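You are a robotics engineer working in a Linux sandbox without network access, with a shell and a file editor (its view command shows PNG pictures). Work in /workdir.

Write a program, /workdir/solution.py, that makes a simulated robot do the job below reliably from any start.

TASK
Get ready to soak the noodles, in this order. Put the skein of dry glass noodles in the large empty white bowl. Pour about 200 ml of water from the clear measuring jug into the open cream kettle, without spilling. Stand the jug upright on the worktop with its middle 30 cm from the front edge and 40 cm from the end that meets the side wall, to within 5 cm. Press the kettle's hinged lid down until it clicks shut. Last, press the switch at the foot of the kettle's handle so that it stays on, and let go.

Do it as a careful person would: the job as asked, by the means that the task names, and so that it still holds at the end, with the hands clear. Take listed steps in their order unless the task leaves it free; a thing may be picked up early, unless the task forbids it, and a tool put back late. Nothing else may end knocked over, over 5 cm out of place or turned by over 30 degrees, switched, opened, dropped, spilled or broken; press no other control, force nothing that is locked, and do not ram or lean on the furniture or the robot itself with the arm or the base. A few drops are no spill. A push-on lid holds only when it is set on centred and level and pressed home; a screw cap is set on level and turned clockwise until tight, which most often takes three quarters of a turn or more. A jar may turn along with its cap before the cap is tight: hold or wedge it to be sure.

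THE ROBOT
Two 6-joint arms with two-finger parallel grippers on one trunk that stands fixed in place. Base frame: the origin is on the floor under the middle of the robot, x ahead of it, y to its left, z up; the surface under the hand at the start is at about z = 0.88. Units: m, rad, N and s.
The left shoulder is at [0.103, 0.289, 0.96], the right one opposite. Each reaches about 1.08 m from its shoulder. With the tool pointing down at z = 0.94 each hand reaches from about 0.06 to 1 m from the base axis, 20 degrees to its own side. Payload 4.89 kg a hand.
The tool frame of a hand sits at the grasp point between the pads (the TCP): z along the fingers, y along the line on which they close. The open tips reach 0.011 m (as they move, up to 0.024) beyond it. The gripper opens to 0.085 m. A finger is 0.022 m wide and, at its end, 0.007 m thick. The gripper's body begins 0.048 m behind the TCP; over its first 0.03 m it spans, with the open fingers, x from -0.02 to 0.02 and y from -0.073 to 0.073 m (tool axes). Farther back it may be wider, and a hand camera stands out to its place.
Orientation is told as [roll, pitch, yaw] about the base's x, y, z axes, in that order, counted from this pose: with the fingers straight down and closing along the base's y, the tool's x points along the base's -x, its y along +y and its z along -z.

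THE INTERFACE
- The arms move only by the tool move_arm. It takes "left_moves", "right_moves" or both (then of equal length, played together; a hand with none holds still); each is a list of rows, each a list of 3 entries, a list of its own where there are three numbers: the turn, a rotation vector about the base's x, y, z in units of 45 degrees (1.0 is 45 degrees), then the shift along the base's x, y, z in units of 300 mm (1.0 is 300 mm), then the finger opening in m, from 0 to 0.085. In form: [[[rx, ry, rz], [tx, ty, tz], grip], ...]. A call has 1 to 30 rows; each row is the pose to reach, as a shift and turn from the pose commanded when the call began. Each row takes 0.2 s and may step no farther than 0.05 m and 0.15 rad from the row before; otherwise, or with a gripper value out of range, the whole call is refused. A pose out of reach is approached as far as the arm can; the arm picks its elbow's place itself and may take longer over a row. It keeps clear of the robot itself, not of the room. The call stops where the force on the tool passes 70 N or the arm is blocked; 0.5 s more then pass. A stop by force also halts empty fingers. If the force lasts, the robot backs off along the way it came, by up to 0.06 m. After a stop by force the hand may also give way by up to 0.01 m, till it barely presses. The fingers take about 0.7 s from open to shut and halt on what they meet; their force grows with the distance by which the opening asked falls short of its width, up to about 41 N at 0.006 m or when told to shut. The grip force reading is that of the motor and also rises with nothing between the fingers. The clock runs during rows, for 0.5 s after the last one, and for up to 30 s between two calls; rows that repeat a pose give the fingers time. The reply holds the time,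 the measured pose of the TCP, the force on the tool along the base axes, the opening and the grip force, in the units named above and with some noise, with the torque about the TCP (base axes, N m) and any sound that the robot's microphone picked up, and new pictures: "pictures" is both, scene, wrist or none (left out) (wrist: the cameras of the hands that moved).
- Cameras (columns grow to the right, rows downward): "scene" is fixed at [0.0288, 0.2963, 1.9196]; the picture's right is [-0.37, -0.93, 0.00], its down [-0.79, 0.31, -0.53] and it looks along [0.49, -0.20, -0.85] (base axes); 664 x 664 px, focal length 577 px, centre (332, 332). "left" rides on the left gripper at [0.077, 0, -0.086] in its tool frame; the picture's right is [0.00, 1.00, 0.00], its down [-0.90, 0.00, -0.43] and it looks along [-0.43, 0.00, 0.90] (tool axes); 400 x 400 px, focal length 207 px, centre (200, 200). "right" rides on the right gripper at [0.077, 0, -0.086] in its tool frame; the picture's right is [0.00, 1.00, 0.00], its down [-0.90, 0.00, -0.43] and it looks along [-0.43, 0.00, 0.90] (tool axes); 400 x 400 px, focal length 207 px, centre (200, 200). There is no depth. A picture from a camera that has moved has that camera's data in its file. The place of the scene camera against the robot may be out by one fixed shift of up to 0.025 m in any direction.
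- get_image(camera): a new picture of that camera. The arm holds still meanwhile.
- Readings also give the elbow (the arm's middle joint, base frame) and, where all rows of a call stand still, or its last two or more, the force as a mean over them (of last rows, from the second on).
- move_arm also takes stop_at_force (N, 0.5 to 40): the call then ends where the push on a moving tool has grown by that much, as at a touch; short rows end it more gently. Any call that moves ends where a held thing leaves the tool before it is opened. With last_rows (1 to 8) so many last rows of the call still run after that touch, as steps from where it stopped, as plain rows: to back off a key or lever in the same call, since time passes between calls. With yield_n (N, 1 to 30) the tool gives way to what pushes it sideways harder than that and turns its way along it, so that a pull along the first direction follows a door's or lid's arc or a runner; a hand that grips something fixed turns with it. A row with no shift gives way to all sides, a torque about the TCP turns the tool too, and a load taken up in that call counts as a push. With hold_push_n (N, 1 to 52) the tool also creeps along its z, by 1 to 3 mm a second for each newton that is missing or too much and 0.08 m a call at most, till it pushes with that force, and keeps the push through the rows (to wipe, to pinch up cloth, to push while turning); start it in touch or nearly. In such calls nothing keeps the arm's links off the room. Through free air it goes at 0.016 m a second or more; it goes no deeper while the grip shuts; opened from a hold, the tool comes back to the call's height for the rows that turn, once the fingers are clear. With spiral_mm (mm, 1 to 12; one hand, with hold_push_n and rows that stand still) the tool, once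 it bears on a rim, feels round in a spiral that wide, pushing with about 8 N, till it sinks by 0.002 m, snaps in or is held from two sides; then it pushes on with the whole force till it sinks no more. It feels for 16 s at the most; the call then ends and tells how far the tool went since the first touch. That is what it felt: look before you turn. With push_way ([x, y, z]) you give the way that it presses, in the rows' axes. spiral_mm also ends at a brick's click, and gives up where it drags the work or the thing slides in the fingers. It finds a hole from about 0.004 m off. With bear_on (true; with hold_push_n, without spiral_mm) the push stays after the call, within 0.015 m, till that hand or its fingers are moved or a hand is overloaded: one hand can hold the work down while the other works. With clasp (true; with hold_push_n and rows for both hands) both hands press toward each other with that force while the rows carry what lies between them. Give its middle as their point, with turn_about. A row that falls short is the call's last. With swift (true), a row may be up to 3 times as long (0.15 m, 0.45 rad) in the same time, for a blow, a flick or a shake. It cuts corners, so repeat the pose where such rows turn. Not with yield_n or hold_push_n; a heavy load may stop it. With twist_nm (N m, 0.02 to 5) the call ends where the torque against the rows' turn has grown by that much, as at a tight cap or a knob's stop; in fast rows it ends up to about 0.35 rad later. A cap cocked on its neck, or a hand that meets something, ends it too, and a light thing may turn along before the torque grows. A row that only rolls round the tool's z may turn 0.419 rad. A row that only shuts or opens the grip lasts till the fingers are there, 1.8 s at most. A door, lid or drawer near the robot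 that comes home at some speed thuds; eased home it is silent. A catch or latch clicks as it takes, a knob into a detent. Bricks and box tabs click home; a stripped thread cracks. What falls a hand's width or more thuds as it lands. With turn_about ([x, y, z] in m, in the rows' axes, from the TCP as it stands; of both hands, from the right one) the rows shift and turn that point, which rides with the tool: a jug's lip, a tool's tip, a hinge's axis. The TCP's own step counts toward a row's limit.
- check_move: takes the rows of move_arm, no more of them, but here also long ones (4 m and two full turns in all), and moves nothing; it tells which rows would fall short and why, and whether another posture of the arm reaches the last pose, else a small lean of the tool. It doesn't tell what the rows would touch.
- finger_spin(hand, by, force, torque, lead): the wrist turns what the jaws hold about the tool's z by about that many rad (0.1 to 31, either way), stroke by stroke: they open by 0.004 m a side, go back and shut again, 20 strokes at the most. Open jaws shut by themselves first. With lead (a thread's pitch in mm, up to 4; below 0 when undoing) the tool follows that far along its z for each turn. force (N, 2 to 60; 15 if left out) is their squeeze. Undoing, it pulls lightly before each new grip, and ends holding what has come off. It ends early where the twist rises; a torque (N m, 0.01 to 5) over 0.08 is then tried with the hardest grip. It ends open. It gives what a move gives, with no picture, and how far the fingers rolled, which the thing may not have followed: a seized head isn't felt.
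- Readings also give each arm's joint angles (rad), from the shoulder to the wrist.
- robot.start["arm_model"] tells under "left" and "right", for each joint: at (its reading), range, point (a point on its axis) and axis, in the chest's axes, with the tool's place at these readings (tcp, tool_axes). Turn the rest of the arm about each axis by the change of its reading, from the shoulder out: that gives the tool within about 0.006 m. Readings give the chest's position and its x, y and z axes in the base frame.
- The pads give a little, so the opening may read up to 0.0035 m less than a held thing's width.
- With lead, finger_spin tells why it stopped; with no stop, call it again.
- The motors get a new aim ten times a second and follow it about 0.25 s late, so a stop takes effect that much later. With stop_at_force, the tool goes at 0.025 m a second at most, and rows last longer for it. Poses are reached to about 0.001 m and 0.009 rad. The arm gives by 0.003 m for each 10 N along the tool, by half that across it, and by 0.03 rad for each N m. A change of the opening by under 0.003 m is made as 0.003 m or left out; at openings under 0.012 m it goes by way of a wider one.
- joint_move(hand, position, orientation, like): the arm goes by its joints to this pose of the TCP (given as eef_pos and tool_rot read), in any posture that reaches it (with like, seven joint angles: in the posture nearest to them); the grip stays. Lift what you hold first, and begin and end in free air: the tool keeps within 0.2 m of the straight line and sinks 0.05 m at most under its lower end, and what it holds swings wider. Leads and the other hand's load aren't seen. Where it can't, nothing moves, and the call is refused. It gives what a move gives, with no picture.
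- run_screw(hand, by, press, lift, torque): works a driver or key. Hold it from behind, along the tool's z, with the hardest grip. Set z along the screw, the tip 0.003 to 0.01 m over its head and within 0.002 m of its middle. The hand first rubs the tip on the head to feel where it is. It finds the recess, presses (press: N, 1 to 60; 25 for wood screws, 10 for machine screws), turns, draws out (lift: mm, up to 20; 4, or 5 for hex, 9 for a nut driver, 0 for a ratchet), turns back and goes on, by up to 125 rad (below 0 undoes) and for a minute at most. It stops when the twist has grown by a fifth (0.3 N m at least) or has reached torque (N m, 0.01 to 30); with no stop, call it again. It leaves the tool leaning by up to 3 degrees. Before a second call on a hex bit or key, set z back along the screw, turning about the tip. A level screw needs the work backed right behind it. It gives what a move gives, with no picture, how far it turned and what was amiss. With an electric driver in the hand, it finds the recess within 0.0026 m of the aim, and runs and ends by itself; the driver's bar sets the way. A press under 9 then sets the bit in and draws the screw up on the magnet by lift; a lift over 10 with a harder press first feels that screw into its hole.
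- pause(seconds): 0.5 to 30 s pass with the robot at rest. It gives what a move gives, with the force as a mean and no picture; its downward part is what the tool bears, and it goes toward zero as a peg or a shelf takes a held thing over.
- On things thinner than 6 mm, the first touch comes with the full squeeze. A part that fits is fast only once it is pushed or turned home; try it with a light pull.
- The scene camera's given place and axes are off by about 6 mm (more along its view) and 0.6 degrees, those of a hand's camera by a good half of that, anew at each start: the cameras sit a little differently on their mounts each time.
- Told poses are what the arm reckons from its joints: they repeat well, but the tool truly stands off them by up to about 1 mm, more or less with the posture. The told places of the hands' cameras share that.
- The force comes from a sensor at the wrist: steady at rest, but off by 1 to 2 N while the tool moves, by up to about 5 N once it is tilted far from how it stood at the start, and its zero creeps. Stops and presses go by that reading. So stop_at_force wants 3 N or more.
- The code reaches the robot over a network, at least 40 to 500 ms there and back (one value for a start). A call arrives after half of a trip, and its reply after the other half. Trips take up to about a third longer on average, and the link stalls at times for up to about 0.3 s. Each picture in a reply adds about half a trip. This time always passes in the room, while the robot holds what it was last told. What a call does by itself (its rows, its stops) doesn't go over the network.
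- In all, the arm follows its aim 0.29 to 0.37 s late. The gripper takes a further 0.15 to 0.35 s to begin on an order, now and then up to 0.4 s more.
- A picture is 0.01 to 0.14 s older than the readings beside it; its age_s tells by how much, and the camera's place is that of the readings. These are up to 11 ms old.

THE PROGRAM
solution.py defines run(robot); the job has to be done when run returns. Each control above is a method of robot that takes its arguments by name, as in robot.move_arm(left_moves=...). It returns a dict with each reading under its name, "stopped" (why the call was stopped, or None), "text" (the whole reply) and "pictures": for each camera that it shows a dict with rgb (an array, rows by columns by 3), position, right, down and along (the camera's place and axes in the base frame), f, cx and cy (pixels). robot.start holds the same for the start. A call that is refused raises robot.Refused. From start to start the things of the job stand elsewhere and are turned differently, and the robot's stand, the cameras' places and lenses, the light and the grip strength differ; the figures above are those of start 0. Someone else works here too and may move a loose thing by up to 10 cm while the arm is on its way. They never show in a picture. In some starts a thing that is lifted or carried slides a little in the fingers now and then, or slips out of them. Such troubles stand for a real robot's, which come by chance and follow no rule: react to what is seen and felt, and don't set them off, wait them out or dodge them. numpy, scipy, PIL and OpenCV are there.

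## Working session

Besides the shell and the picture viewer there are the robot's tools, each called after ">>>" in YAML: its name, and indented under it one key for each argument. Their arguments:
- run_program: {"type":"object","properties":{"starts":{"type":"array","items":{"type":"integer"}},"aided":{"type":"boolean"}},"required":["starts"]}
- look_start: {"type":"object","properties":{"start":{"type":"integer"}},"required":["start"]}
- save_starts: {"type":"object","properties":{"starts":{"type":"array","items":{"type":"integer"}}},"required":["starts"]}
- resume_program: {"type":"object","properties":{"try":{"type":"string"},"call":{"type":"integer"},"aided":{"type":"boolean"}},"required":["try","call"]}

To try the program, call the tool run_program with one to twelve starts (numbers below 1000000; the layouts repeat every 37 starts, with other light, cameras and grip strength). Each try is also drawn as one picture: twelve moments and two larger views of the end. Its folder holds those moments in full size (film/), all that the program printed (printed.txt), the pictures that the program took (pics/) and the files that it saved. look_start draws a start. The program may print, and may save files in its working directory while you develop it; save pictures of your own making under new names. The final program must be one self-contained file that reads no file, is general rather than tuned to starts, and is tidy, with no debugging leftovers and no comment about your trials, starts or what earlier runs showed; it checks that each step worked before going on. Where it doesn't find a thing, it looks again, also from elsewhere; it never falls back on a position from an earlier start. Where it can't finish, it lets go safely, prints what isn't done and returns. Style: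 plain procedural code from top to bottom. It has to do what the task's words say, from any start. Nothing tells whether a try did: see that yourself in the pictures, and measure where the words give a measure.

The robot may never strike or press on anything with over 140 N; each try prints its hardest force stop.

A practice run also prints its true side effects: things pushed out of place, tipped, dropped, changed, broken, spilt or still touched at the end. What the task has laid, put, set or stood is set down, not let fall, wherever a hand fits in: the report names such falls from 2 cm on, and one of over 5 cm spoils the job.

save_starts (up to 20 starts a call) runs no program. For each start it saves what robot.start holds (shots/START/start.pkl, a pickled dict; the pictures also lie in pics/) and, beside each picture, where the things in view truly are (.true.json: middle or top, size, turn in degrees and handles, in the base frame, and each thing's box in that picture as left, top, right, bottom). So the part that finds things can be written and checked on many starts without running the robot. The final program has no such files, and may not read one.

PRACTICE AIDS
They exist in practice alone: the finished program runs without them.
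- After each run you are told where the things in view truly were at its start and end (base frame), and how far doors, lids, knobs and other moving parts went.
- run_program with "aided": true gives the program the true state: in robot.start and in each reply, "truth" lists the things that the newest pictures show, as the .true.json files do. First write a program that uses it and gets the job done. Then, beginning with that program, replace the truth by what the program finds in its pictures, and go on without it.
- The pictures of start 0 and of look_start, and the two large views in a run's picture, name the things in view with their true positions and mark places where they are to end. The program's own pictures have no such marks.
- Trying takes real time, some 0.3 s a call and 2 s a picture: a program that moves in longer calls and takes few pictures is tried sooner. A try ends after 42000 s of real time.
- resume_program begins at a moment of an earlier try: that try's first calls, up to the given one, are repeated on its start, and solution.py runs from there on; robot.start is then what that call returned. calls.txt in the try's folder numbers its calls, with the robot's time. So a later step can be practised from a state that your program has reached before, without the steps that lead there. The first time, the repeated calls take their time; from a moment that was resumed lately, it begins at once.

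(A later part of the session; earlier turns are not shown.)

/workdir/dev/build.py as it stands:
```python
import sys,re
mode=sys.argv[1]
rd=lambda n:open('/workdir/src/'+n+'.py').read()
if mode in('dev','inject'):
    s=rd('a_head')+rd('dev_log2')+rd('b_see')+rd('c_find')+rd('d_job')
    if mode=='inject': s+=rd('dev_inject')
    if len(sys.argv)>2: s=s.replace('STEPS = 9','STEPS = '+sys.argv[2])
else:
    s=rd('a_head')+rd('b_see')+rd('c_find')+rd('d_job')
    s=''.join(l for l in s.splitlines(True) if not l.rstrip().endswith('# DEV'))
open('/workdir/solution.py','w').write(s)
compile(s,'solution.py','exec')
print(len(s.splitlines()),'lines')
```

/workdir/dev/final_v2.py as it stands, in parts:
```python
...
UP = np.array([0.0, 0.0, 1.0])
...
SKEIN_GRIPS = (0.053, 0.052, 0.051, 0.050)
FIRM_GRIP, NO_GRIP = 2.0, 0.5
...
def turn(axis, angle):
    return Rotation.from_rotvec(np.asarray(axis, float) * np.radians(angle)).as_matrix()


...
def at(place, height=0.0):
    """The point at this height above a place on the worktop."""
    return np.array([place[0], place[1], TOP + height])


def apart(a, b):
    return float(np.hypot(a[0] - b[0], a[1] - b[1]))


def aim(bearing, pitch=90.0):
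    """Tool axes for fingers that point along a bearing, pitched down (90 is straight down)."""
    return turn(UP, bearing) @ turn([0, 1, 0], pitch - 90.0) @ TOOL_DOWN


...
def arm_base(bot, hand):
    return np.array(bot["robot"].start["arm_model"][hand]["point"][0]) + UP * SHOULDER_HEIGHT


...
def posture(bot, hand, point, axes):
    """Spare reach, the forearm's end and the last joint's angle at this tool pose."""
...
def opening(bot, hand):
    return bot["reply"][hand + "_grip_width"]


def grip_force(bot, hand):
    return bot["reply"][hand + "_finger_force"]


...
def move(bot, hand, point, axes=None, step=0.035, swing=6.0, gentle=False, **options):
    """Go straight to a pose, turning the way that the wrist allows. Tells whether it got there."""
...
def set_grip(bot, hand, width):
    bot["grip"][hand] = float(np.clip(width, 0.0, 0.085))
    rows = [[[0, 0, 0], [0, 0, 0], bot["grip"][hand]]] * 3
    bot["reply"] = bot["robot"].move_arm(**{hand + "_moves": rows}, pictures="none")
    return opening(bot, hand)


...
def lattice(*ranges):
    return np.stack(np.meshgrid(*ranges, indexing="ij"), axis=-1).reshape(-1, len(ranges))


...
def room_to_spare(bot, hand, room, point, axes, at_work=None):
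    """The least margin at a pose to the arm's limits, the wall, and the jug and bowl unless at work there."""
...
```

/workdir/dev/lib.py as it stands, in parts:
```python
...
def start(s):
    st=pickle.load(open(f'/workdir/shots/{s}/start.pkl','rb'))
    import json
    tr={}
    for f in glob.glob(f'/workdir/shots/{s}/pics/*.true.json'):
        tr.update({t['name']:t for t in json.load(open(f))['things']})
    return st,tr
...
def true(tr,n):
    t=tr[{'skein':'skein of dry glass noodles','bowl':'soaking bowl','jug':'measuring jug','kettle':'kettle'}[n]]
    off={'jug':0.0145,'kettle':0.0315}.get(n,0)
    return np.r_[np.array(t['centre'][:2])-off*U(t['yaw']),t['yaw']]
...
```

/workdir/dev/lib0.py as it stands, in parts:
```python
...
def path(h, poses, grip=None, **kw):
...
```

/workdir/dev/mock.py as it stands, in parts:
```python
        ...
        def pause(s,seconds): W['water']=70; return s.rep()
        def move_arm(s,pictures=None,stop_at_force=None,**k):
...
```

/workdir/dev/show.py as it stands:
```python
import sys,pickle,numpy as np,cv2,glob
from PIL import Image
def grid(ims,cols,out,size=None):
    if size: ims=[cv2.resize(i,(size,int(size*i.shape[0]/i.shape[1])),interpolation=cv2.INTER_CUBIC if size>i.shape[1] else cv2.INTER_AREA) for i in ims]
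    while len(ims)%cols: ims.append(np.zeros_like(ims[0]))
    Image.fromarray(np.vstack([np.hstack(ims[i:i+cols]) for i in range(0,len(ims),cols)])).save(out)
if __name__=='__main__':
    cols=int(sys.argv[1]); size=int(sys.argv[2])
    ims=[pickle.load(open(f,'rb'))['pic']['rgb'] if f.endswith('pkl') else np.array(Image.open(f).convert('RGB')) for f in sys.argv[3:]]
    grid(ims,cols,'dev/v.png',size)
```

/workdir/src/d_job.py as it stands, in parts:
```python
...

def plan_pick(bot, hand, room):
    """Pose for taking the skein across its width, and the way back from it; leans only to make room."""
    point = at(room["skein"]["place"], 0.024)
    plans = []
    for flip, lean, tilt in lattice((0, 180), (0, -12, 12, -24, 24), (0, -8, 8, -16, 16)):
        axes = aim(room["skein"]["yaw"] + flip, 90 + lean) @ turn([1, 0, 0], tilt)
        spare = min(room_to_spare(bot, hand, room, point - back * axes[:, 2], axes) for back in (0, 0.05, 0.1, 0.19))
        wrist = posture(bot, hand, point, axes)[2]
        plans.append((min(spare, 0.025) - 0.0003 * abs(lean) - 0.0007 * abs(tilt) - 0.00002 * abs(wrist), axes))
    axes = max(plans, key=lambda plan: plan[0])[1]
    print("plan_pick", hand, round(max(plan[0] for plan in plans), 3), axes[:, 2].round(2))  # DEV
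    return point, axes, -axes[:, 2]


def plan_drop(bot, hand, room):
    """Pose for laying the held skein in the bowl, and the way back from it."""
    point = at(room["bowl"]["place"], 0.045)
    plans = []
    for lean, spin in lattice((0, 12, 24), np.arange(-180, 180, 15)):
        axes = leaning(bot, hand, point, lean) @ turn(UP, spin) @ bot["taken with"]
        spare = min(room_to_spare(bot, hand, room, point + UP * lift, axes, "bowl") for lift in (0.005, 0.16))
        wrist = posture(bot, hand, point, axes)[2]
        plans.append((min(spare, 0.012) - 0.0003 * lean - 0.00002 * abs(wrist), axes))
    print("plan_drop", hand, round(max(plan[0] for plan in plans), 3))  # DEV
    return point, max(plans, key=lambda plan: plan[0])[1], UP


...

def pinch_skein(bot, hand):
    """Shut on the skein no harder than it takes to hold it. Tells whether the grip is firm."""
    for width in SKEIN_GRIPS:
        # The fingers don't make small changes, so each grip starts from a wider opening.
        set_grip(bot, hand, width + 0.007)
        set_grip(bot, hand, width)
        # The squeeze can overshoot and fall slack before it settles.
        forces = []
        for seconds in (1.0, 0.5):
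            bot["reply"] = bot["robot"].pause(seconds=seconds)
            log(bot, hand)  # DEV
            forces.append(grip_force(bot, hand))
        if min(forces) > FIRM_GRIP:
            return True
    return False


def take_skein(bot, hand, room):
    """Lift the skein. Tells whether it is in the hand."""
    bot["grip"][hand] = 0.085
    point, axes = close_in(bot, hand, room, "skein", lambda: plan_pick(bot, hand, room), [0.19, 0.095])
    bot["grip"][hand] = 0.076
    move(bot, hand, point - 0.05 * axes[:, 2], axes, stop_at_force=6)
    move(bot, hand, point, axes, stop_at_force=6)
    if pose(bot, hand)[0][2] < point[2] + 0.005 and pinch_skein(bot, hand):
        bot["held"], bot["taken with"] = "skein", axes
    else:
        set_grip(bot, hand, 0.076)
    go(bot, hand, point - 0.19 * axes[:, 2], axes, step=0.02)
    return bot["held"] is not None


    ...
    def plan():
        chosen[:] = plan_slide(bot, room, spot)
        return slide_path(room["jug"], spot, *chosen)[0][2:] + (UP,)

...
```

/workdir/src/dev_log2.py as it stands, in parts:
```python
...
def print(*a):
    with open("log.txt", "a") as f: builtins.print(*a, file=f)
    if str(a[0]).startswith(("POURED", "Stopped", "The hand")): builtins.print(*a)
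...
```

```bash
cd /workdir; md5sum solution.py dev/final_v2.py; ls runs | sed -n '/^021/,$p' | tr '\n' ' '; echo; for d in runs/02[1-9]_* runs/03[0-5]_*; do echo "== $d"; (cat $d/printed.txt 2>/dev/null | cut -c1-260 | head -14); done | head -150
```

```text
8990d6b200367ba977032a6f619fc5f1  solution.py
8990d6b200367ba977032a6f619fc5f1  dev/final_v2.py
021_start74001 022_start74001 023_start74001 024_start74001 025_start74001 026_start74001 027_start74001 028_start112 029_start74001 030_start112 031_start74001 032_start126 033_start112 034_start74001 035_start126 036_start0 036_start112 036_start115 036_start121 036_start126 036_start138 036_start74001 036_start83 037_start74016 037_start74017 037_start74018 037_start74019 037_start74021 037_start74022 037_start74026 037_start74028 037_start74029 037_start74034 037_start74035 037_start74038 038_start74057 039_start74043 039_start74048 039_start74051 039_start74060 039_start74061 039_start74062 039_start74064 039_start74067 039_start74068 040_start74043 041_start74043 042_start74043 043_start74043 044_start74043 
== runs/021_start74001
== runs/022_start74001
{'left_eef_pos': [0.5913, 0.177, 0.9038], 'left_tool_rot': [0.002, -0.002, -0.267], 'left_grip_width': 0.0541, 'left_finger_force': 0.5, 'stopped': 'stopped in row 3 (left hand): the held thing left the tool; the commanded pose is now the measured one'}
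{'left_grip_width': 0.052, 'left_finger_force': 4.7, 'stopped': None}
== runs/023_start74001
{'left_eef_pos': [0.5912, 0.1769, 1.0939], 'left_tool_rot': [0.0, -0.002, -0.26], 'left_grip_width': 0.0509, 'left_finger_force': 0.1, 'stopped': None}
{'left_grip_width': 0.0509, 'left_finger_force': 0.0, 'stopped': None}
== runs/024_start74001
{'left_eef_pos': [0.5956, 0.1754, 0.9033], 'left_tool_rot': [-0.002, 0.0, -0.267], 'left_grip_width': 0.0541, 'left_finger_force': 0.0, 'stopped': 'stopped in row 3 (left hand): the held thing left the tool; the commanded pose is now the measured one'}
{'left_grip_width': 0.0515, 'left_finger_force': 1.6, 'stopped': None}
== runs/025_start74001
{'left_eef_pos': [0.5953, 0.1755, 1.0937], 'left_tool_rot': [-0.002, 0.0, -0.267], 'left_grip_width': 0.0515, 'left_finger_force': 1.5, 'stopped': None}
{'left_grip_width': 0.0515, 'left_finger_force': 0.9, 'stopped': None}
== runs/026_start74001
26.00 0.0765 0.1 [-0.1, -0.3, 0.2] None None
28.60 0.0536 0.0 [-0.5, -0.2, 0.3] stopped in row 1 (left hand): the held thing left the tool; the commanded pose is now the measured one None
Traceback (most recent call last):
  File "solution.py", line 8, in run
    print("%.2f" % r["clock"], r.get("left_grip_width"), r.get("left_finger_force"), r.get("heard"))
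                   ~^^^^^^^^^
KeyError: 'clock'
== runs/027_start74001
26.00 [0.5914, 0.177, 0.9036] 0.0765 0.1 [-0.1, -0.3, 0.2] None None
26.90 [0.5912, 0.1769, 0.908] 0.0765 0.0 [-0.3, -0.1, -0.2] None None
28.50 [0.5915, 0.177, 0.9043] 0.0525 14.8 [0.2, 0.0, 0.2] None None
29.60 [0.5913, 0.177, 0.9038] 0.0536 0.1 [-0.2, 0.2, -0.4] None None
30.80 [0.5913, 0.1769, 0.9041] 0.052 4.0 [-0.3, 0.0, 1.0] None None
31.90 [0.5913, 0.1769, 0.9041] 0.052 3.5 [-0.4, 0.1, 1.0] None None
33.00 [0.5913, 0.1769, 0.9041] 0.052 3.9 [0.0, 0.1, 1.1] None None
34.10 [0.5913, 0.1769, 0.9041] 0.052 3.8 [-0.3, -0.1, 1.0] None None
35.30 [0.5913, 0.1769, 0.9041] 0.052 4.1 [0.1, 0.3, 1.2] None None
36.40 [0.5913, 0.1769, 0.9041] 0.052 3.9 [-0.1, 0.1, 1.2] None None
37.50 [0.5913, 0.1769, 0.9041] 0.052 3.3 [0.0, -0.1, 0.9] None None
38.60 [0.5913, 0.1769, 0.9041] 0.052 3.4 [0.0, 0.4, 1.2] None None
39.80 [0.5913, 0.1769, 0.9041] 0.052 3.8 [-0.3, -0.1, 0.9] None None
40.90 [0.5913, 0.1769, 0.9041] 0.052 4.4 [0.0, -0.1, 1.1] None None
== runs/028_start112
25.80 [0.5924, 0.1769, 0.9039] 0.0764 0.2 [-0.2, 0.2, -0.3] None None
26.80 [0.5934, 0.1763, 0.9072] 0.0764 0.1 [0.1, 0.3, -0.4] None None
28.40 [0.5931, 0.1762, 0.9047] 0.0545 5.2 [-0.3, 0.3, 0.3] None None
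29.60 [0.5931, 0.1762, 0.9047] 0.0545 5.2 [-0.1, 0.1, 0.0] None None
30.80 [0.5931, 0.1762, 0.9047] 0.0545 5.5 [-0.3, 0.2, 0.7] None None
32.00 [0.5931, 0.1762, 0.9047] 0.0545 4.9 [-0.3, 0.3, 0.5] None None
33.10 [0.5931, 0.1762, 0.9047] 0.0545 5.2 [-0.3, 0.2, 0.3] None None
34.30 [0.593, 0.1762, 0.9047] 0.0545 5.6 [-0.4, 0.1, 0.5] None None
== runs/029_start74001
ask 0.0590 27.60 0.0592 0.0 None 
ask 0.0550 29.10 0.0557 1.0 None 
           30.30 0.0557 1.2 None 
           31.40 0.0557 0.7 None 
ask 0.0590 33.00 0.0595 0.1 None 
ask 0.0540 34.70 0.0576 0.0 None 
           35.90 0.0544 0.0 None 
           37.00 0.0544 0.1 None 
ask 0.0590 38.60 0.0595 0.1 None 
ask 0.0530 40.20 0.0541 1.1 None 
           41.30 0.0541 1.1 None 
           42.50 0.0541 1.1 None 
ask 0.0590 44.10 0.0589 0.1 None 
ask 0.0520 45.60 0.0528 3.5 None 
== runs/030_start112
ask 0.0590 27.40 0.0592 0.1 None 
ask 0.0550 29.10 0.0556 0.5 None 
           30.20 0.0556 0.5 None 
           31.50 0.0556 0.8 None 
ask 0.0590 33.10 0.0596 0.1 None 
ask 0.0540 34.70 0.0573 0.0 None 
           35.90 0.0552 2.0 None 
           37.00 0.0552 1.5 None 
ask 0.0590 38.70 0.0588 0.1 None 
ask 0.0530 40.30 0.0547 2.9 None 
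           41.50 0.0547 3.7 None 
           42.70 0.0547 3.4 None 
ask 0.0590 44.30 0.0596 0.2 None 
ask 0.0520 45.90 0.0547 3.6 None 
== runs/031_start74001
ask 0.0590 27.60 0.0592 0.0  
ask 0.0510 29.10 0.0536 6.1  
           30.30 0.052 3.6  
           31.40 0.052 2.9  
           32.60 0.052 3.4  
ask 0.0590 34.10 0.0595 0.2  
ask 0.0540 35.70 0.0544 0.0  
           36.90 0.0544 0.1  
           38.00 0.0544 0.1  
           39.20 0.0544 0.1  
ask 0.0590 40.80 0.0595 0.1  
ask 0.0510 42.40 0.0515 5.1  
           43.50 0.0515 5.7  
           44.60 0.0515 4.9  
== runs/032_start126
ask 0.0590 40.00 0.0592 0.0 [-0.6, 0.5, 0.0]  
ask 0.0550 41.50 0.0557 1.0 [-0.2, 0.5, 0.5]  
           42.70 0.0557 1.0 [-0.3, 0.2, 0.1]  
           43.90 0.0557 0.6 [-0.2, 0.6, 0.3]  
ask 0.0590 45.50 0.0595 0.1 [-0.2, 0.4, -0.6]  
ask 0.0540 47.00 0.0547 0.0 [-0.4, 0.5, 0.1]  
           48.20 0.0547 1.4 [-0.2, 0.5, -0.4]  
           49.40 0.0547 1.3 [-0.3, 0.4, -0.4]  
ask 0.0590 51.00 0.0595 0.1 [-0.3, 0.0, -0.3]  
ask 0.0530 52.50 0.0509 25.6 [-0.4, -0.3, 2.2]  
           53.70 0.0547 0.1 [-0.7, 0.1, -0.2]  
           54.90 0.0547 0.0 [-0.4, 0.3, -0.1]  
ask 0.0590 56.50 0.0589 0.0 [-0.8, 0.1, -0.4]  
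ask 0.0520 58.00 0.0531 4.0 [-0.6, 0.2, 0.7]  
== runs/033_start112
ask 0.0590 27.40 0.0592 0.1 [0.1, 0.1, -0.5]  
ask 0.0550 29.10 0.0556 0.5 [-0.1, 0.5, 0.1]  
           30.20 0.0556 0.5 [0.0, 0.4, -0.2]  
           31.50 0.0556 0.8 [-0.1, 0.3, -0.2]  
ask 0.0590 33.10 0.0596 0.1 [-0.1, 0.5, -0.8]  
ask 0.0540 34.70 0.0573 0.0 [0.2, 0.3, -0.3]  
           35.90 0.0552 2.0 [0.0, 0.5, -0.3]  
           37.00 0.0552 1.5 [-0.2, 0.3, -0.5]  
ask 0.0590 38.70 0.0588 0.1 [0.3, 0.1, -0.2]  
ask 0.0530 40.30 0.0547 2.9 [0.0, 0.3, 2.5]  
           41.50 0.0547 3.7 [0.1, 0.3, 2.5]  
           42.70 0.0547 3.4 [0.0, 0.2, 2.3]  
ask 0.0590 44.30 0.0596 0.2 [0.0, 0.6, -0.8]  
ask 0.0520 45.90 0.0547 3.6 [0.1, -0.1, 2.2]  
== runs/034_start74001
0.0600>0.0530 0.0605/ 0.0  0.0541/ 6.2  0.0541/ 6.4  0.0541/ 5.9 
0.0600>0.0530 0.0605/ 0.1  0.0541/ 5.6  0.0541/ 5.6  0.0541/ 5.7 
0.0600>0.0530 0.0605/ 0.0  0.0541/ 4.7  0.0541/ 4.9  0.0541/ 5.1 
0.0600>0.0530 0.0608/ 0.1  0.0544/ 4.3  0.0544/ 4.7  0.0544/ 4.7 
0.0600>0.0530 0.0600/ 0.0  0.0544/ 4.0  0.0544/ 4.2  0.0544/ 4.1 
0.0600>0.0530 0.0600/ 0.0  0.0544/ 4.0  0.0544/ 4.3  0.0544/ 4.3 
0.0600>0.0530 0.0600/ 0.1  0.0544/ 4.3  0.0544/ 4.5  0.0544/ 4.2 
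0.0600>0.0530 0.0600/ 0.0  0.0544/ 3.7  0.0544/ 4.0  0.0544/ 4.6 
0.0600>0.0530 0.0600/ 0.1  0.0544/ 4.4  0.0544/ 5.2  0.0544/ 4.6 
0.0600>0.0530 0.0600/ 0.1  0.0544/ 4.0  0.0544/ 4.5  0.0544/ 3.6 
0.0600>0.0530 0.0600/ 0.0  0.0544/ 4.4  0.0544/ 3.7  0.0544/ 3.5 
0.0600>0.0530 0.0600/ 0.1  0.0544/ 4.1  0.0544/ 4.2  0.0544/ 4.2 
0.0760>0.0530 0.0760/ 0.0  0.0544/ 3.8  0.0544/ 3.3  0.0544/ 3.6 
0.0760>0.0530 0.0760/ 0.1  0.0544/ 3.8  0.0544/ 4.0  0.0544/ 4.5 
== runs/035_start126
0.0600>0.0530 0.0602/ 0.0  0.0512/25.5  0.0538/ 4.6  0.0538/ 3.5 
0.0600>0.0530 0.0602/ 0.1  0.0541/ 3.2  0.0541/ 2.8  0.0541/ 2.6 
0.0600>0.0530 0.0608/ 0.0  0.0509/25.2  0.0538/ 2.0  0.0538/ 2.2 
0.0600>0.0530 0.0605/ 0.1  0.0547/ 1.7! 0.0541/ 1.8  0.0541/ 1.8 
0.0600>0.0530 0.0608/ 0.0  0.0509/25.0  0.0541/ 1.6  0.0541/ 0.8 
0.0600>0.0530 0.0602/ 0.1  0.0538/ 2.4  0.0538/ 2.5  0.0538/ 2.3 
0.0600>0.0530 0.0605/ 0.0  0.0541/ 1.5  0.0541/ 1.5  0.0541/ 1.6 
0.0600>0.0530 0.0602/ 0.1  0.0538/ 2.3  0.0538/ 2.1  0.0538/ 2.3 
0.0600>0.0530 0.0605/ 0.0  0.0541/ 1.2  0.0541/ 1.3  0.0541/ 1.3 
0.0600>0.0530 0.0595/ 0.0  0.0538/ 2.1  0.0538/ 2.1  0.0538/ 1.9 
```

```bash
cd /workdir && cat > dev/probe.py <<'EOF'
import numpy as np
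RAISE, TRIALS, ASK = 0.003, 6, 0.053
def run(robot):
    st = {"r": robot.start}
    p0 = np.array(robot.start["left_eef_pos"]) + [0, 0, RAISE]
    back = np.array([-0.1, -0.1, 0.99])
    def tell():
        r = st["r"]
        return "%.1f/%.1f/z%.1f%s" % (1000 * r["left_grip_width"], r["left_finger_force"], r["left_force"][2], "!" if r["stopped"] else "")
    def mv(p, g, n):
        d = (p - np.array(st["r"]["left_eef_pos"])) / 0.3
        st["r"] = robot.move_arm(left_moves=[[[0, 0, 0], (d * (i + 1) / n).tolist(), g] for i in range(n)], pictures="none"); return tell()
    def grip(g):
        st["r"] = robot.move_arm(left_moves=[[[0, 0, 0], [0, 0, 0], g]] * 3, pictures="none"); return tell()
    def wait(s):
        st["r"] = robot.pause(seconds=s); return tell()
    mv(p0, 0.076, 2)
    for k in range(TRIALS):
        grip(ASK + 0.007)
        out = [grip(ASK), wait(1.0), wait(0.5), "up", mv(p0 + 0.019 * back, ASK, 1), wait(0.5), wait(1.0), "down", mv(p0, ASK, 3)]
        print(k, " ".join(out))
    grip(0.076)
EOF
cp dev/probe.py solution.py
```

```text
(no output)
```

>>> resume_program:
  try: "039_start74043"
  call: 10
  aided: true

```text
start 74043: the program ran to its end; ended at 103 s after 50 calls; force stops 0; side effects: none; picture: runs/045_start74043/film.png
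truly, at the start (base frame, m): skein of dry glass noodles middle [0.313, 0.241, 0.895], turned 134.0 degrees; soaking bowl middle [0.329, -0.149, 0.922], turned 14.0 degrees; measuring jug middle [0.445, 0.259, 0.952], turned -91.0 degrees; kettle middle [0.925, 0.317, 0.994], turned -70.0 degrees; worktop left of the sink top [0.45, -0.1, 0.88], turned -90.0 degrees; kettle lid middle [0.933, 0.297, 1.152], turned to 82.0 degrees (shut 0.0, open 82.0); kettle switch middle [0.842, 0.262, 0.918], turned to 0.0 degrees (shut 0.0, open 14.0)
truly, at the end (base frame, m): skein of dry glass noodles middle [0.314, 0.242, 0.895], turned 133.0 degrees; soaking bowl middle [0.329, -0.149, 0.922], turned 14.0 degrees; measuring jug middle [0.445, 0.259, 0.952], turned -91.0 degrees; kettle middle [0.925, 0.317, 0.994], turned -70.0 degrees; worktop left of the sink top [0.45, -0.1, 0.88], turned -90.0 degrees; kettle lid middle [0.933, 0.297, 1.152], turned to 82.0 degrees (shut 0.0, open 82.0); kettle switch middle [0.842, 0.262, 0.918], turned to 0.0 degrees (shut 0.0, open 14.0); dish cloth middle [0.691, 0.376, 0.896], its own corners [[0.66, 0.407, 0.881], [0.62, 0.327, 0.882], [0.762, 0.317, 0.881], [0.788, 0.493, 0.892]], 30% lying open
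truly, parts that move: kettle lid turns from 0 (shut) to 82 (open) degrees: 82 at the start, 82 to 82 on the way, 82 at the end; kettle switch turns from 0 (shut) to 14 (open) degrees: 0 at the start, 0 to 0 on the way, 0 at the end
0 55.6/8.4/z2.6 55.6/8.4/z2.6 55.6/8.0/z2.5 up 55.3/7.7/z-0.6 55.3/7.1/z-0.5 55.3/8.1/z-0.7 down 55.3/7.9/z4.3
1 55.6/7.7/z2.9 55.6/8.1/z2.9 55.6/7.5/z2.9 up 55.6/7.3/z-0.3 55.6/7.8/z-0.3 55.6/7.6/z-0.3 down 55.6/8.3/z4.8
2 55.6/8.8/z3.6 55.6/8.5/z3.8 55.6/8.2/z3.4 up 55.6/7.4/z-0.4 55.6/8.5/z-0.3 55.6/8.3/z-0.4 down 55.6/9.1/z6.3
3 55.6/8.7/z0.1 55.6/8.3/z0.3 55.6/8.8/z0.3 up 55.6/8.4/z-0.3 55.6/9.1/z-0.4 55.6/9.0/z-0.6 down 55.6/9.6/z6.2
4 55.6/7.9/z2.6 55.6/7.8/z3.3 55.6/7.8/z3.2 up 55.6/7.4/z-0.7 55.6/7.6/z-0.3 55.6/7.6/z-0.4 down 55.6/8.0/z6.4
5 55.6/7.1/z2.9 55.6/7.5/z2.8 55.6/6.7/z2.8 up 55.6/6.8/z-0.4 55.6/6.8/z-0.5 55.6/6.4/z-0.6 down 55.6/9.0/z6.1
```

```bash
cd /workdir && sed 's/^RAISE, TRIALS, ASK = .*/RAISE, TRIALS, ASK = 0.0, 6, 0.053/' dev/probe.py > solution.py
```

```text
(no output)
```

>>> resume_program:
  try: "039_start74043"
  call: 10
  aided: true

```text
start 74043: the program ran to its end; ended at 102 s after 50 calls; force stops 0; side effects: none; picture: runs/046_start74043/film.png
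truly, at the start (base frame, m): skein of dry glass noodles middle [0.313, 0.241, 0.895], turned 134.0 degrees; soaking bowl middle [0.329, -0.149, 0.922], turned 14.0 degrees; measuring jug middle [0.445, 0.259, 0.952], turned -91.0 degrees; kettle middle [0.925, 0.317, 0.994], turned -70.0 degrees; worktop left of the sink top [0.45, -0.1, 0.88], turned -90.0 degrees; kettle lid middle [0.933, 0.297, 1.152], turned to 82.0 degrees (shut 0.0, open 82.0); kettle switch middle [0.842, 0.262, 0.918], turned to 0.0 degrees (shut 0.0, open 14.0)
truly, at the end (base frame, m): skein of dry glass noodles middle [0.312, 0.244, 0.895], turned 128.0 degrees; soaking bowl middle [0.329, -0.149, 0.922], turned 14.0 degrees; measuring jug middle [0.445, 0.259, 0.952], turned -91.0 degrees; kettle middle [0.925, 0.317, 0.994], turned -70.0 degrees; worktop left of the sink top [0.45, -0.1, 0.88], turned -90.0 degrees; kettle lid middle [0.933, 0.297, 1.152], turned to 82.0 degrees (shut 0.0, open 82.0); kettle switch middle [0.842, 0.262, 0.918], turned to 0.0 degrees (shut 0.0, open 14.0); dish cloth middle [0.691, 0.376, 0.896], its own corners [[0.66, 0.407, 0.881], [0.62, 0.327, 0.882], [0.762, 0.317, 0.881], [0.788, 0.493, 0.892]], 30% lying open
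truly, parts that move: kettle lid turns from 0 (shut) to 82 (open) degrees: 82 at the start, 82 to 82 on the way, 82 at the end; kettle switch turns from 0 (shut) to 14 (open) degrees: 0 at the start, 0 to 0 on the way, 0 at the end
0 55.9/8.6/z3.2 55.9/8.6/z3.0 55.9/8.2/z3.4 up 54.7/5.3/z-0.4! 54.7/5.3/z-0.4 54.7/5.1/z0.0 down 55.6/7.2/z6.0
1 55.6/8.4/z2.9 55.6/8.6/z3.2 55.6/9.1/z2.9 up 55.3/7.2/z-0.5 55.3/7.0/z0.0 55.3/7.4/z-0.5 down 55.9/8.4/z6.7
2 55.6/8.9/z3.0 55.6/8.8/z3.1 55.6/9.1/z3.4 up 55.3/7.7/z-0.3 55.3/7.9/z0.0 55.3/7.6/z0.0 down 55.6/9.5/z8.4
3 55.6/9.1/z3.2 55.6/8.5/z3.7 55.6/9.0/z3.3 up 55.3/7.1/z-0.3 55.3/7.2/z0.0 55.3/6.8/z-0.4 down 55.9/9.0/z7.8
4 55.6/8.2/z3.1 55.6/7.7/z3.0 55.6/7.7/z3.0 up 55.3/6.5/z-0.5 55.3/7.2/z-0.1 55.3/6.4/z-0.2 down 55.6/9.6/z7.8
5 55.3/8.7/z3.5 55.3/8.4/z3.5 55.3/8.4/z3.5 up 54.7/6.1/z-0.9! 54.7/6.0/z-0.6 54.7/6.3/z-0.5 down 55.6/9.1/z8.2
```

```bash
cd /workdir && cp dev/final_v2.py solution.py
```

```text
(no output)
```

```bash
cd /workdir && ls shots | tr '\n' ' '; echo; ls shots/0 shots/0/pics; sed -n 1,50p dev/mock.py
```

```text
0 1 10 11 12 14 15 16 17 18 19 2 21 22 23 24 25 26 27 28 29 3 30 31 32 33 34 35 36 37 38 39 4 40 41 42 43 44 45 46 47 48 49 5 51 52 53 54 55 58 6 7 8 9 
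shots/0:
pics
start.pkl

shots/0/pics:
000_left.json
000_left.png
000_left.true.json
000_right.json
000_right.png
000_right.true.json
000_scene.json
000_scene.png
000_scene.true.json
from lib import *
import io,contextlib,traceback
from scipy.spatial.transform import Rotation as Rot
src=''.join(open('/workdir/src/'+n+'.py').read() for n in('a_head','b_see','c_find','d_job'))
src=''.join(l for l in src.splitlines(True) if not l.rstrip().endswith('# DEV') or 'print("plan' in l)
def trial(s,seed=None,verbose=False):
    g={}; exec(compile(src,'job','exec'),g); globals().update({k:v for k,v in g.items() if k in('at','along','apart','wrap','aim','turn','UP','TOOL_DOWN','posture','heading_of','HAND_BALLS','gap_to_cone')})
    st,tr=start(s); T={n:true(tr,n) for n in('skein','bowl','jug','kettle')}; T['bowl'][2]=0
    corner=np.array([T['kettle'][0]-.665,T['kettle'][1]+.253])
    if seed is not None:
        rg=np.random.default_rng(seed*100+s); n=['skein','bowl','jug'][seed%3]
        for _ in range(100):
            p=T[n][:2]+rg.uniform(.05,.1)*U(rg.uniform(0,360)); R={'skein':.05,'bowl':.095,'jug':.085}
            if all(apart(p,T[m])>R[n]+R[m]+.01 for m in R if m!=n) and corner[0]+R[n]*.7<p[0]<corner[0]+.40-R[n]*.7 and p[1]<corner[1]-R[n]-.02: T[n][:2]=p; break
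    W={'water':270.,'min':{},'t':0}
    def note(k,v,f): 
        if v<W['min'].get(k,(9,))[0]: W['min'][k]=(round(v,3),f)
    class Robot:
        class Refused(Exception): pass
        def __init__(s):
            s.start=st; s.P={h:(np.array(st[h+'_eef_pos']),Rot.from_euler('xyz',st[h+'_tool_rot']).as_matrix()@TOOL_DOWN) for h in('left','right')}; s.w={'left':.085,'right':.085}; s.held=None
        def rep(s,stopped=None,heard=None):
            r={'stopped':stopped,'heard':heard}
            for h,(p,a) in s.P.items(): r[h+'_eef_pos']=p; r[h+'_tool_rot']=Rot.from_matrix(a@TOOL_DOWN.T).as_euler('xyz'); r[h+'_grip_width']=s.w[h]
            return r
        def pause(s,seconds): W['water']=70; return s.rep()
        def move_arm(s,pictures=None,stop_at_force=None,**k):
            (h,rows),=k.items(); h=h[:-6]; p0,a0=s.P[h]; assert 1<=len(rows)<=30
            fn=[f.name for f in traceback.extract_stack() if f.filename=='job' and f.name not in('follow','move','go','shift','rise','set_grip')][-2:]
            W['t']+=.2*len(rows)+.7
            for r in rows:
                p=p0+.3*np.array(r[1]); a=Rot.from_rotvec(np.array(r[0])*np.pi/4).as_matrix()@a0; q,b=s.P[h]
                assert np.linalg.norm(p-q)<.046 and Rot.from_matrix(a@b.T).magnitude()<.14,(fn,np.linalg.norm(p-q),Rot.from_matrix(a@b.T).magnitude())
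                s.P[h]=p,a
                sp,fe,wr=posture({'robot':s},h,p,a); note('reach',sp,fn); note('self',apart(p-.242*a[:,2],g['arm_base']({'robot':s},h))-.225+max(0,p[2]-1.08)*.4,fn); note('fold',(70-abs(wrap(heading_of(a)-g['arm_bearing']({'robot':s},h,p,a))))/100 if abs(a[2,2])<.55 and h=='left' and abs(a[2,1])<.2 else 1,fn); note('wrist',(180-abs(wr))/100,fn); note('wall',corner[1]-fe[1]-.06,fn)
                B=p+HAND_BALLS[:,:3]@a.T; note('handwall',(corner[1]-B[:,1]-HAND_BALLS[:,3]).min(),fn)
                if s.held!='jug' and not set(fn)&{'take_jug','slide_jug','back_off_jug'}: note('jug',(np.minimum(gap_to_cone(B,T['jug'],.05,.06,.145),gap_to_cone(B,T['jug'][:2]+.085*U(T['jug'][2]),.018,.018,.145))-HAND_BALLS[:,3]).min(),fn)
                note('bowl',(gap_to_cone(B,T['bowl'],.035,.0945,.085,True)-HAND_BALLS[:,3])[2:].min(),fn)
                if s.held=='top': note('jugbowl',min(apart(p,T['bowl'])-.105,apart(T['jug'],T['bowl'])-.15),fn); note('far',corner[0]+.45-p[0],fn)
                if s.held=='top': y=heading_of(a)+s.off; T['jug']=np.r_[p[:2]-.092*U(y),wrap(y)]
                if s.held=='jug': T['jug']=np.r_[p[:2]-.094*U(heading_of(a)+90)+.0095*U(heading_of(a)),heading_of(a)+90]
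                w=r[2]
                if w>s.w[h]+.001: s.held=None
                if not s.held and w<s.w[h]:
                    if 'take_skein' in fn and w<.054: s.held='skein'; w=.0536
                    if 'slide_jug' in fn and w==0: s.held='top'; w=.022; s.off=T['jug'][2]-heading_of(a)
                    if 'take_jug' in fn and w==0: s.held='jug'; w=.0099
                    s.w[h]=w
                elif not s.held: s.w[h]=w
                if 'lay_skein' in fn and s.held and p[2]<.935: s.P[h]=np.r_[p[:2],.935],a; return s.rep('f')
```

```bash
cd /workdir && cat > dev/t39.py <<'EOF'
import sys; sys.path.insert(0,'/workdir/dev')
from lib import start,true
import numpy as np,importlib.util
spec=importlib.util.spec_from_file_location('s','/workdir/dev/final_v2.py'); s=importlib.util.module_from_spec(spec); spec.loader.exec_module(s)
class R: pass
for n in [k for k in range(37) if k not in(13,20)]:
    st,tr=start(n); T={k:true(tr,k) for k in('skein','bowl','jug','kettle')}
    room={k:{'place':v[:2],'yaw':v[2]} for k,v in T.items()}; room['corner']={'place':np.array([T['kettle'][0]-.665,T['kettle'][1]+.253]),'yaw':0}
    r=R(); r.start=st; bot={'robot':r}
    hand=min(("left","right"),key=lambda one:max(s.apart(s.arm_base(bot,one),room[k]["place"]) for k in("skein","bowl")))
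    point=s.at(room['skein']['place'],0.024); P=[]
    for flip,lean,tilt in s.lattice((0,180),(0,-12,12,-24,24),(0,-8,8,-16,16)):
        axes=s.aim(room['skein']['yaw']+flip,90+lean)@s.turn([1,0,0],tilt)
        spare=min(s.room_to_spare(bot,hand,room,point-b*axes[:,2],axes) for b in(0,.05,.1,.19)); w=s.posture(bot,hand,point,axes)[2]
        P.append((min(spare,.025)-.0003*abs(lean)-.0007*abs(tilt)-.00002*abs(w),spare,lean,tilt))
    b=max(P); up=max(p[1] for p in P if p[2]==0 and p[3]==0); nt=max((p[1],p[2]) for p in P if p[3]==0)
    if b[2] or b[3] or up<0.025: print(n,hand,'chosen spare %.3f lean %d tilt %d'%b[1:],'| upright %.3f | no tilt %.3f lean %d'%(up,*nt))
EOF
python dev/t39.py
```

```text
4 right chosen spare 0.024 lean 0 tilt 0 | upright 0.024 | no tilt 0.035 lean 12
6 left chosen spare 0.023 lean 0 tilt -8 | upright 0.013 | no tilt 0.013 lean 0
7 right chosen spare 0.022 lean 0 tilt 0 | upright 0.022 | no tilt 0.044 lean 24
14 left chosen spare 0.030 lean 12 tilt 0 | upright 0.017 | no tilt 0.036 lean 24
15 right chosen spare 0.025 lean 0 tilt 0 | upright 0.025 | no tilt 0.025 lean 0
31 left chosen spare 0.031 lean -12 tilt 0 | upright 0.012 | no tilt 0.031 lean -12
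33 left chosen spare 0.023 lean 0 tilt 0 | upright 0.023 | no tilt 0.056 lean 12
```

```bash
cd /workdir && python - <<'EOF'
p='src/d_job.py'; s=open(p).read()
old=s[s.index("def plan_pick"):s.index("def plan_drop")]
new='''def plan_pick(bot, hand, room):
    """Pose for taking the skein across its width, and the way back from it; leans only to make room."""
    plans = []
    for flip, lean, tilt in lattice((0, 180), (0, -12, 12, -24, 24), (0, -8, 8, -16, 16)):
        # A sideways tilt lowers one finger and holds the skein askew, so it is the last resort.
        point = at(room["skein"]["place"], 0.024 + 0.0004 * abs(tilt))
        axes = aim(room["skein"]["yaw"] + flip, 90 + lean) @ turn([1, 0, 0], tilt)
        spare = min(room_to_spare(bot, hand, room, point - back * axes[:, 2], axes) for back in (0, 0.05, 0.1, 0.19))
        cost = 0.0003 * abs(lean) + 0.002 * abs(tilt) + 0.00002 * abs(posture(bot, hand, point, axes)[2])
        plans.append((min(spare, 0.025) + 3 * min(spare, 0.006) - cost, point, axes))
    _, point, axes = max(plans, key=lambda plan: plan[0])
    print("plan_pick", hand, round(max(plan[0] for plan in plans), 3), axes[:, 2].round(2))  # DEV
    return point, axes, -axes[:, 2]


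'''
s=s.replace(old,new)
old=s[s.index("def pinch_skein"):s.index("def take_skein")]
new='''def settled_grip(bot, hand):
    """The lower of two readings of the squeeze, which can overshoot and fall slack before it settles."""
    forces = []
    for seconds in (1.0, 0.5):
        bot["reply"] = bot["robot"].pause(seconds=seconds)
        log(bot, hand)  # DEV
        forces.append(grip_force(bot, hand))
    return min(forces)


def pinch_skein(bot, hand, point, axes):
    """Shut on the skein no harder than it takes, and try the grip just off the worktop. Tells whether it holds."""
    for width in SKEIN_GRIPS:
        # The fingers don't make small changes, so each grip starts from a wider opening.
        set_grip(bot, hand, width + 0.007)
        move(bot, hand, point, axes, stop_at_force=6)
        set_grip(bot, hand, width)
        if settled_grip(bot, hand) > FIRM_GRIP:
            move(bot, hand, point + 0.012 * UP, axes, step=0.006)
            if settled_grip(bot, hand) > FIRM_GRIP / 2:
                return True
            move(bot, hand, point, axes, stop_at_force=4)
    return False


'''
s=s.replace(old,new)
assert s.count("pinch_skein(bot, hand):")==1
s=s.replace("pinch_skein(bot, hand):","pinch_skein(bot, hand, point, axes):")
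open(p,'w').write(s)
EOF
python dev/build.py dev 2
```

```text
1258 lines
```

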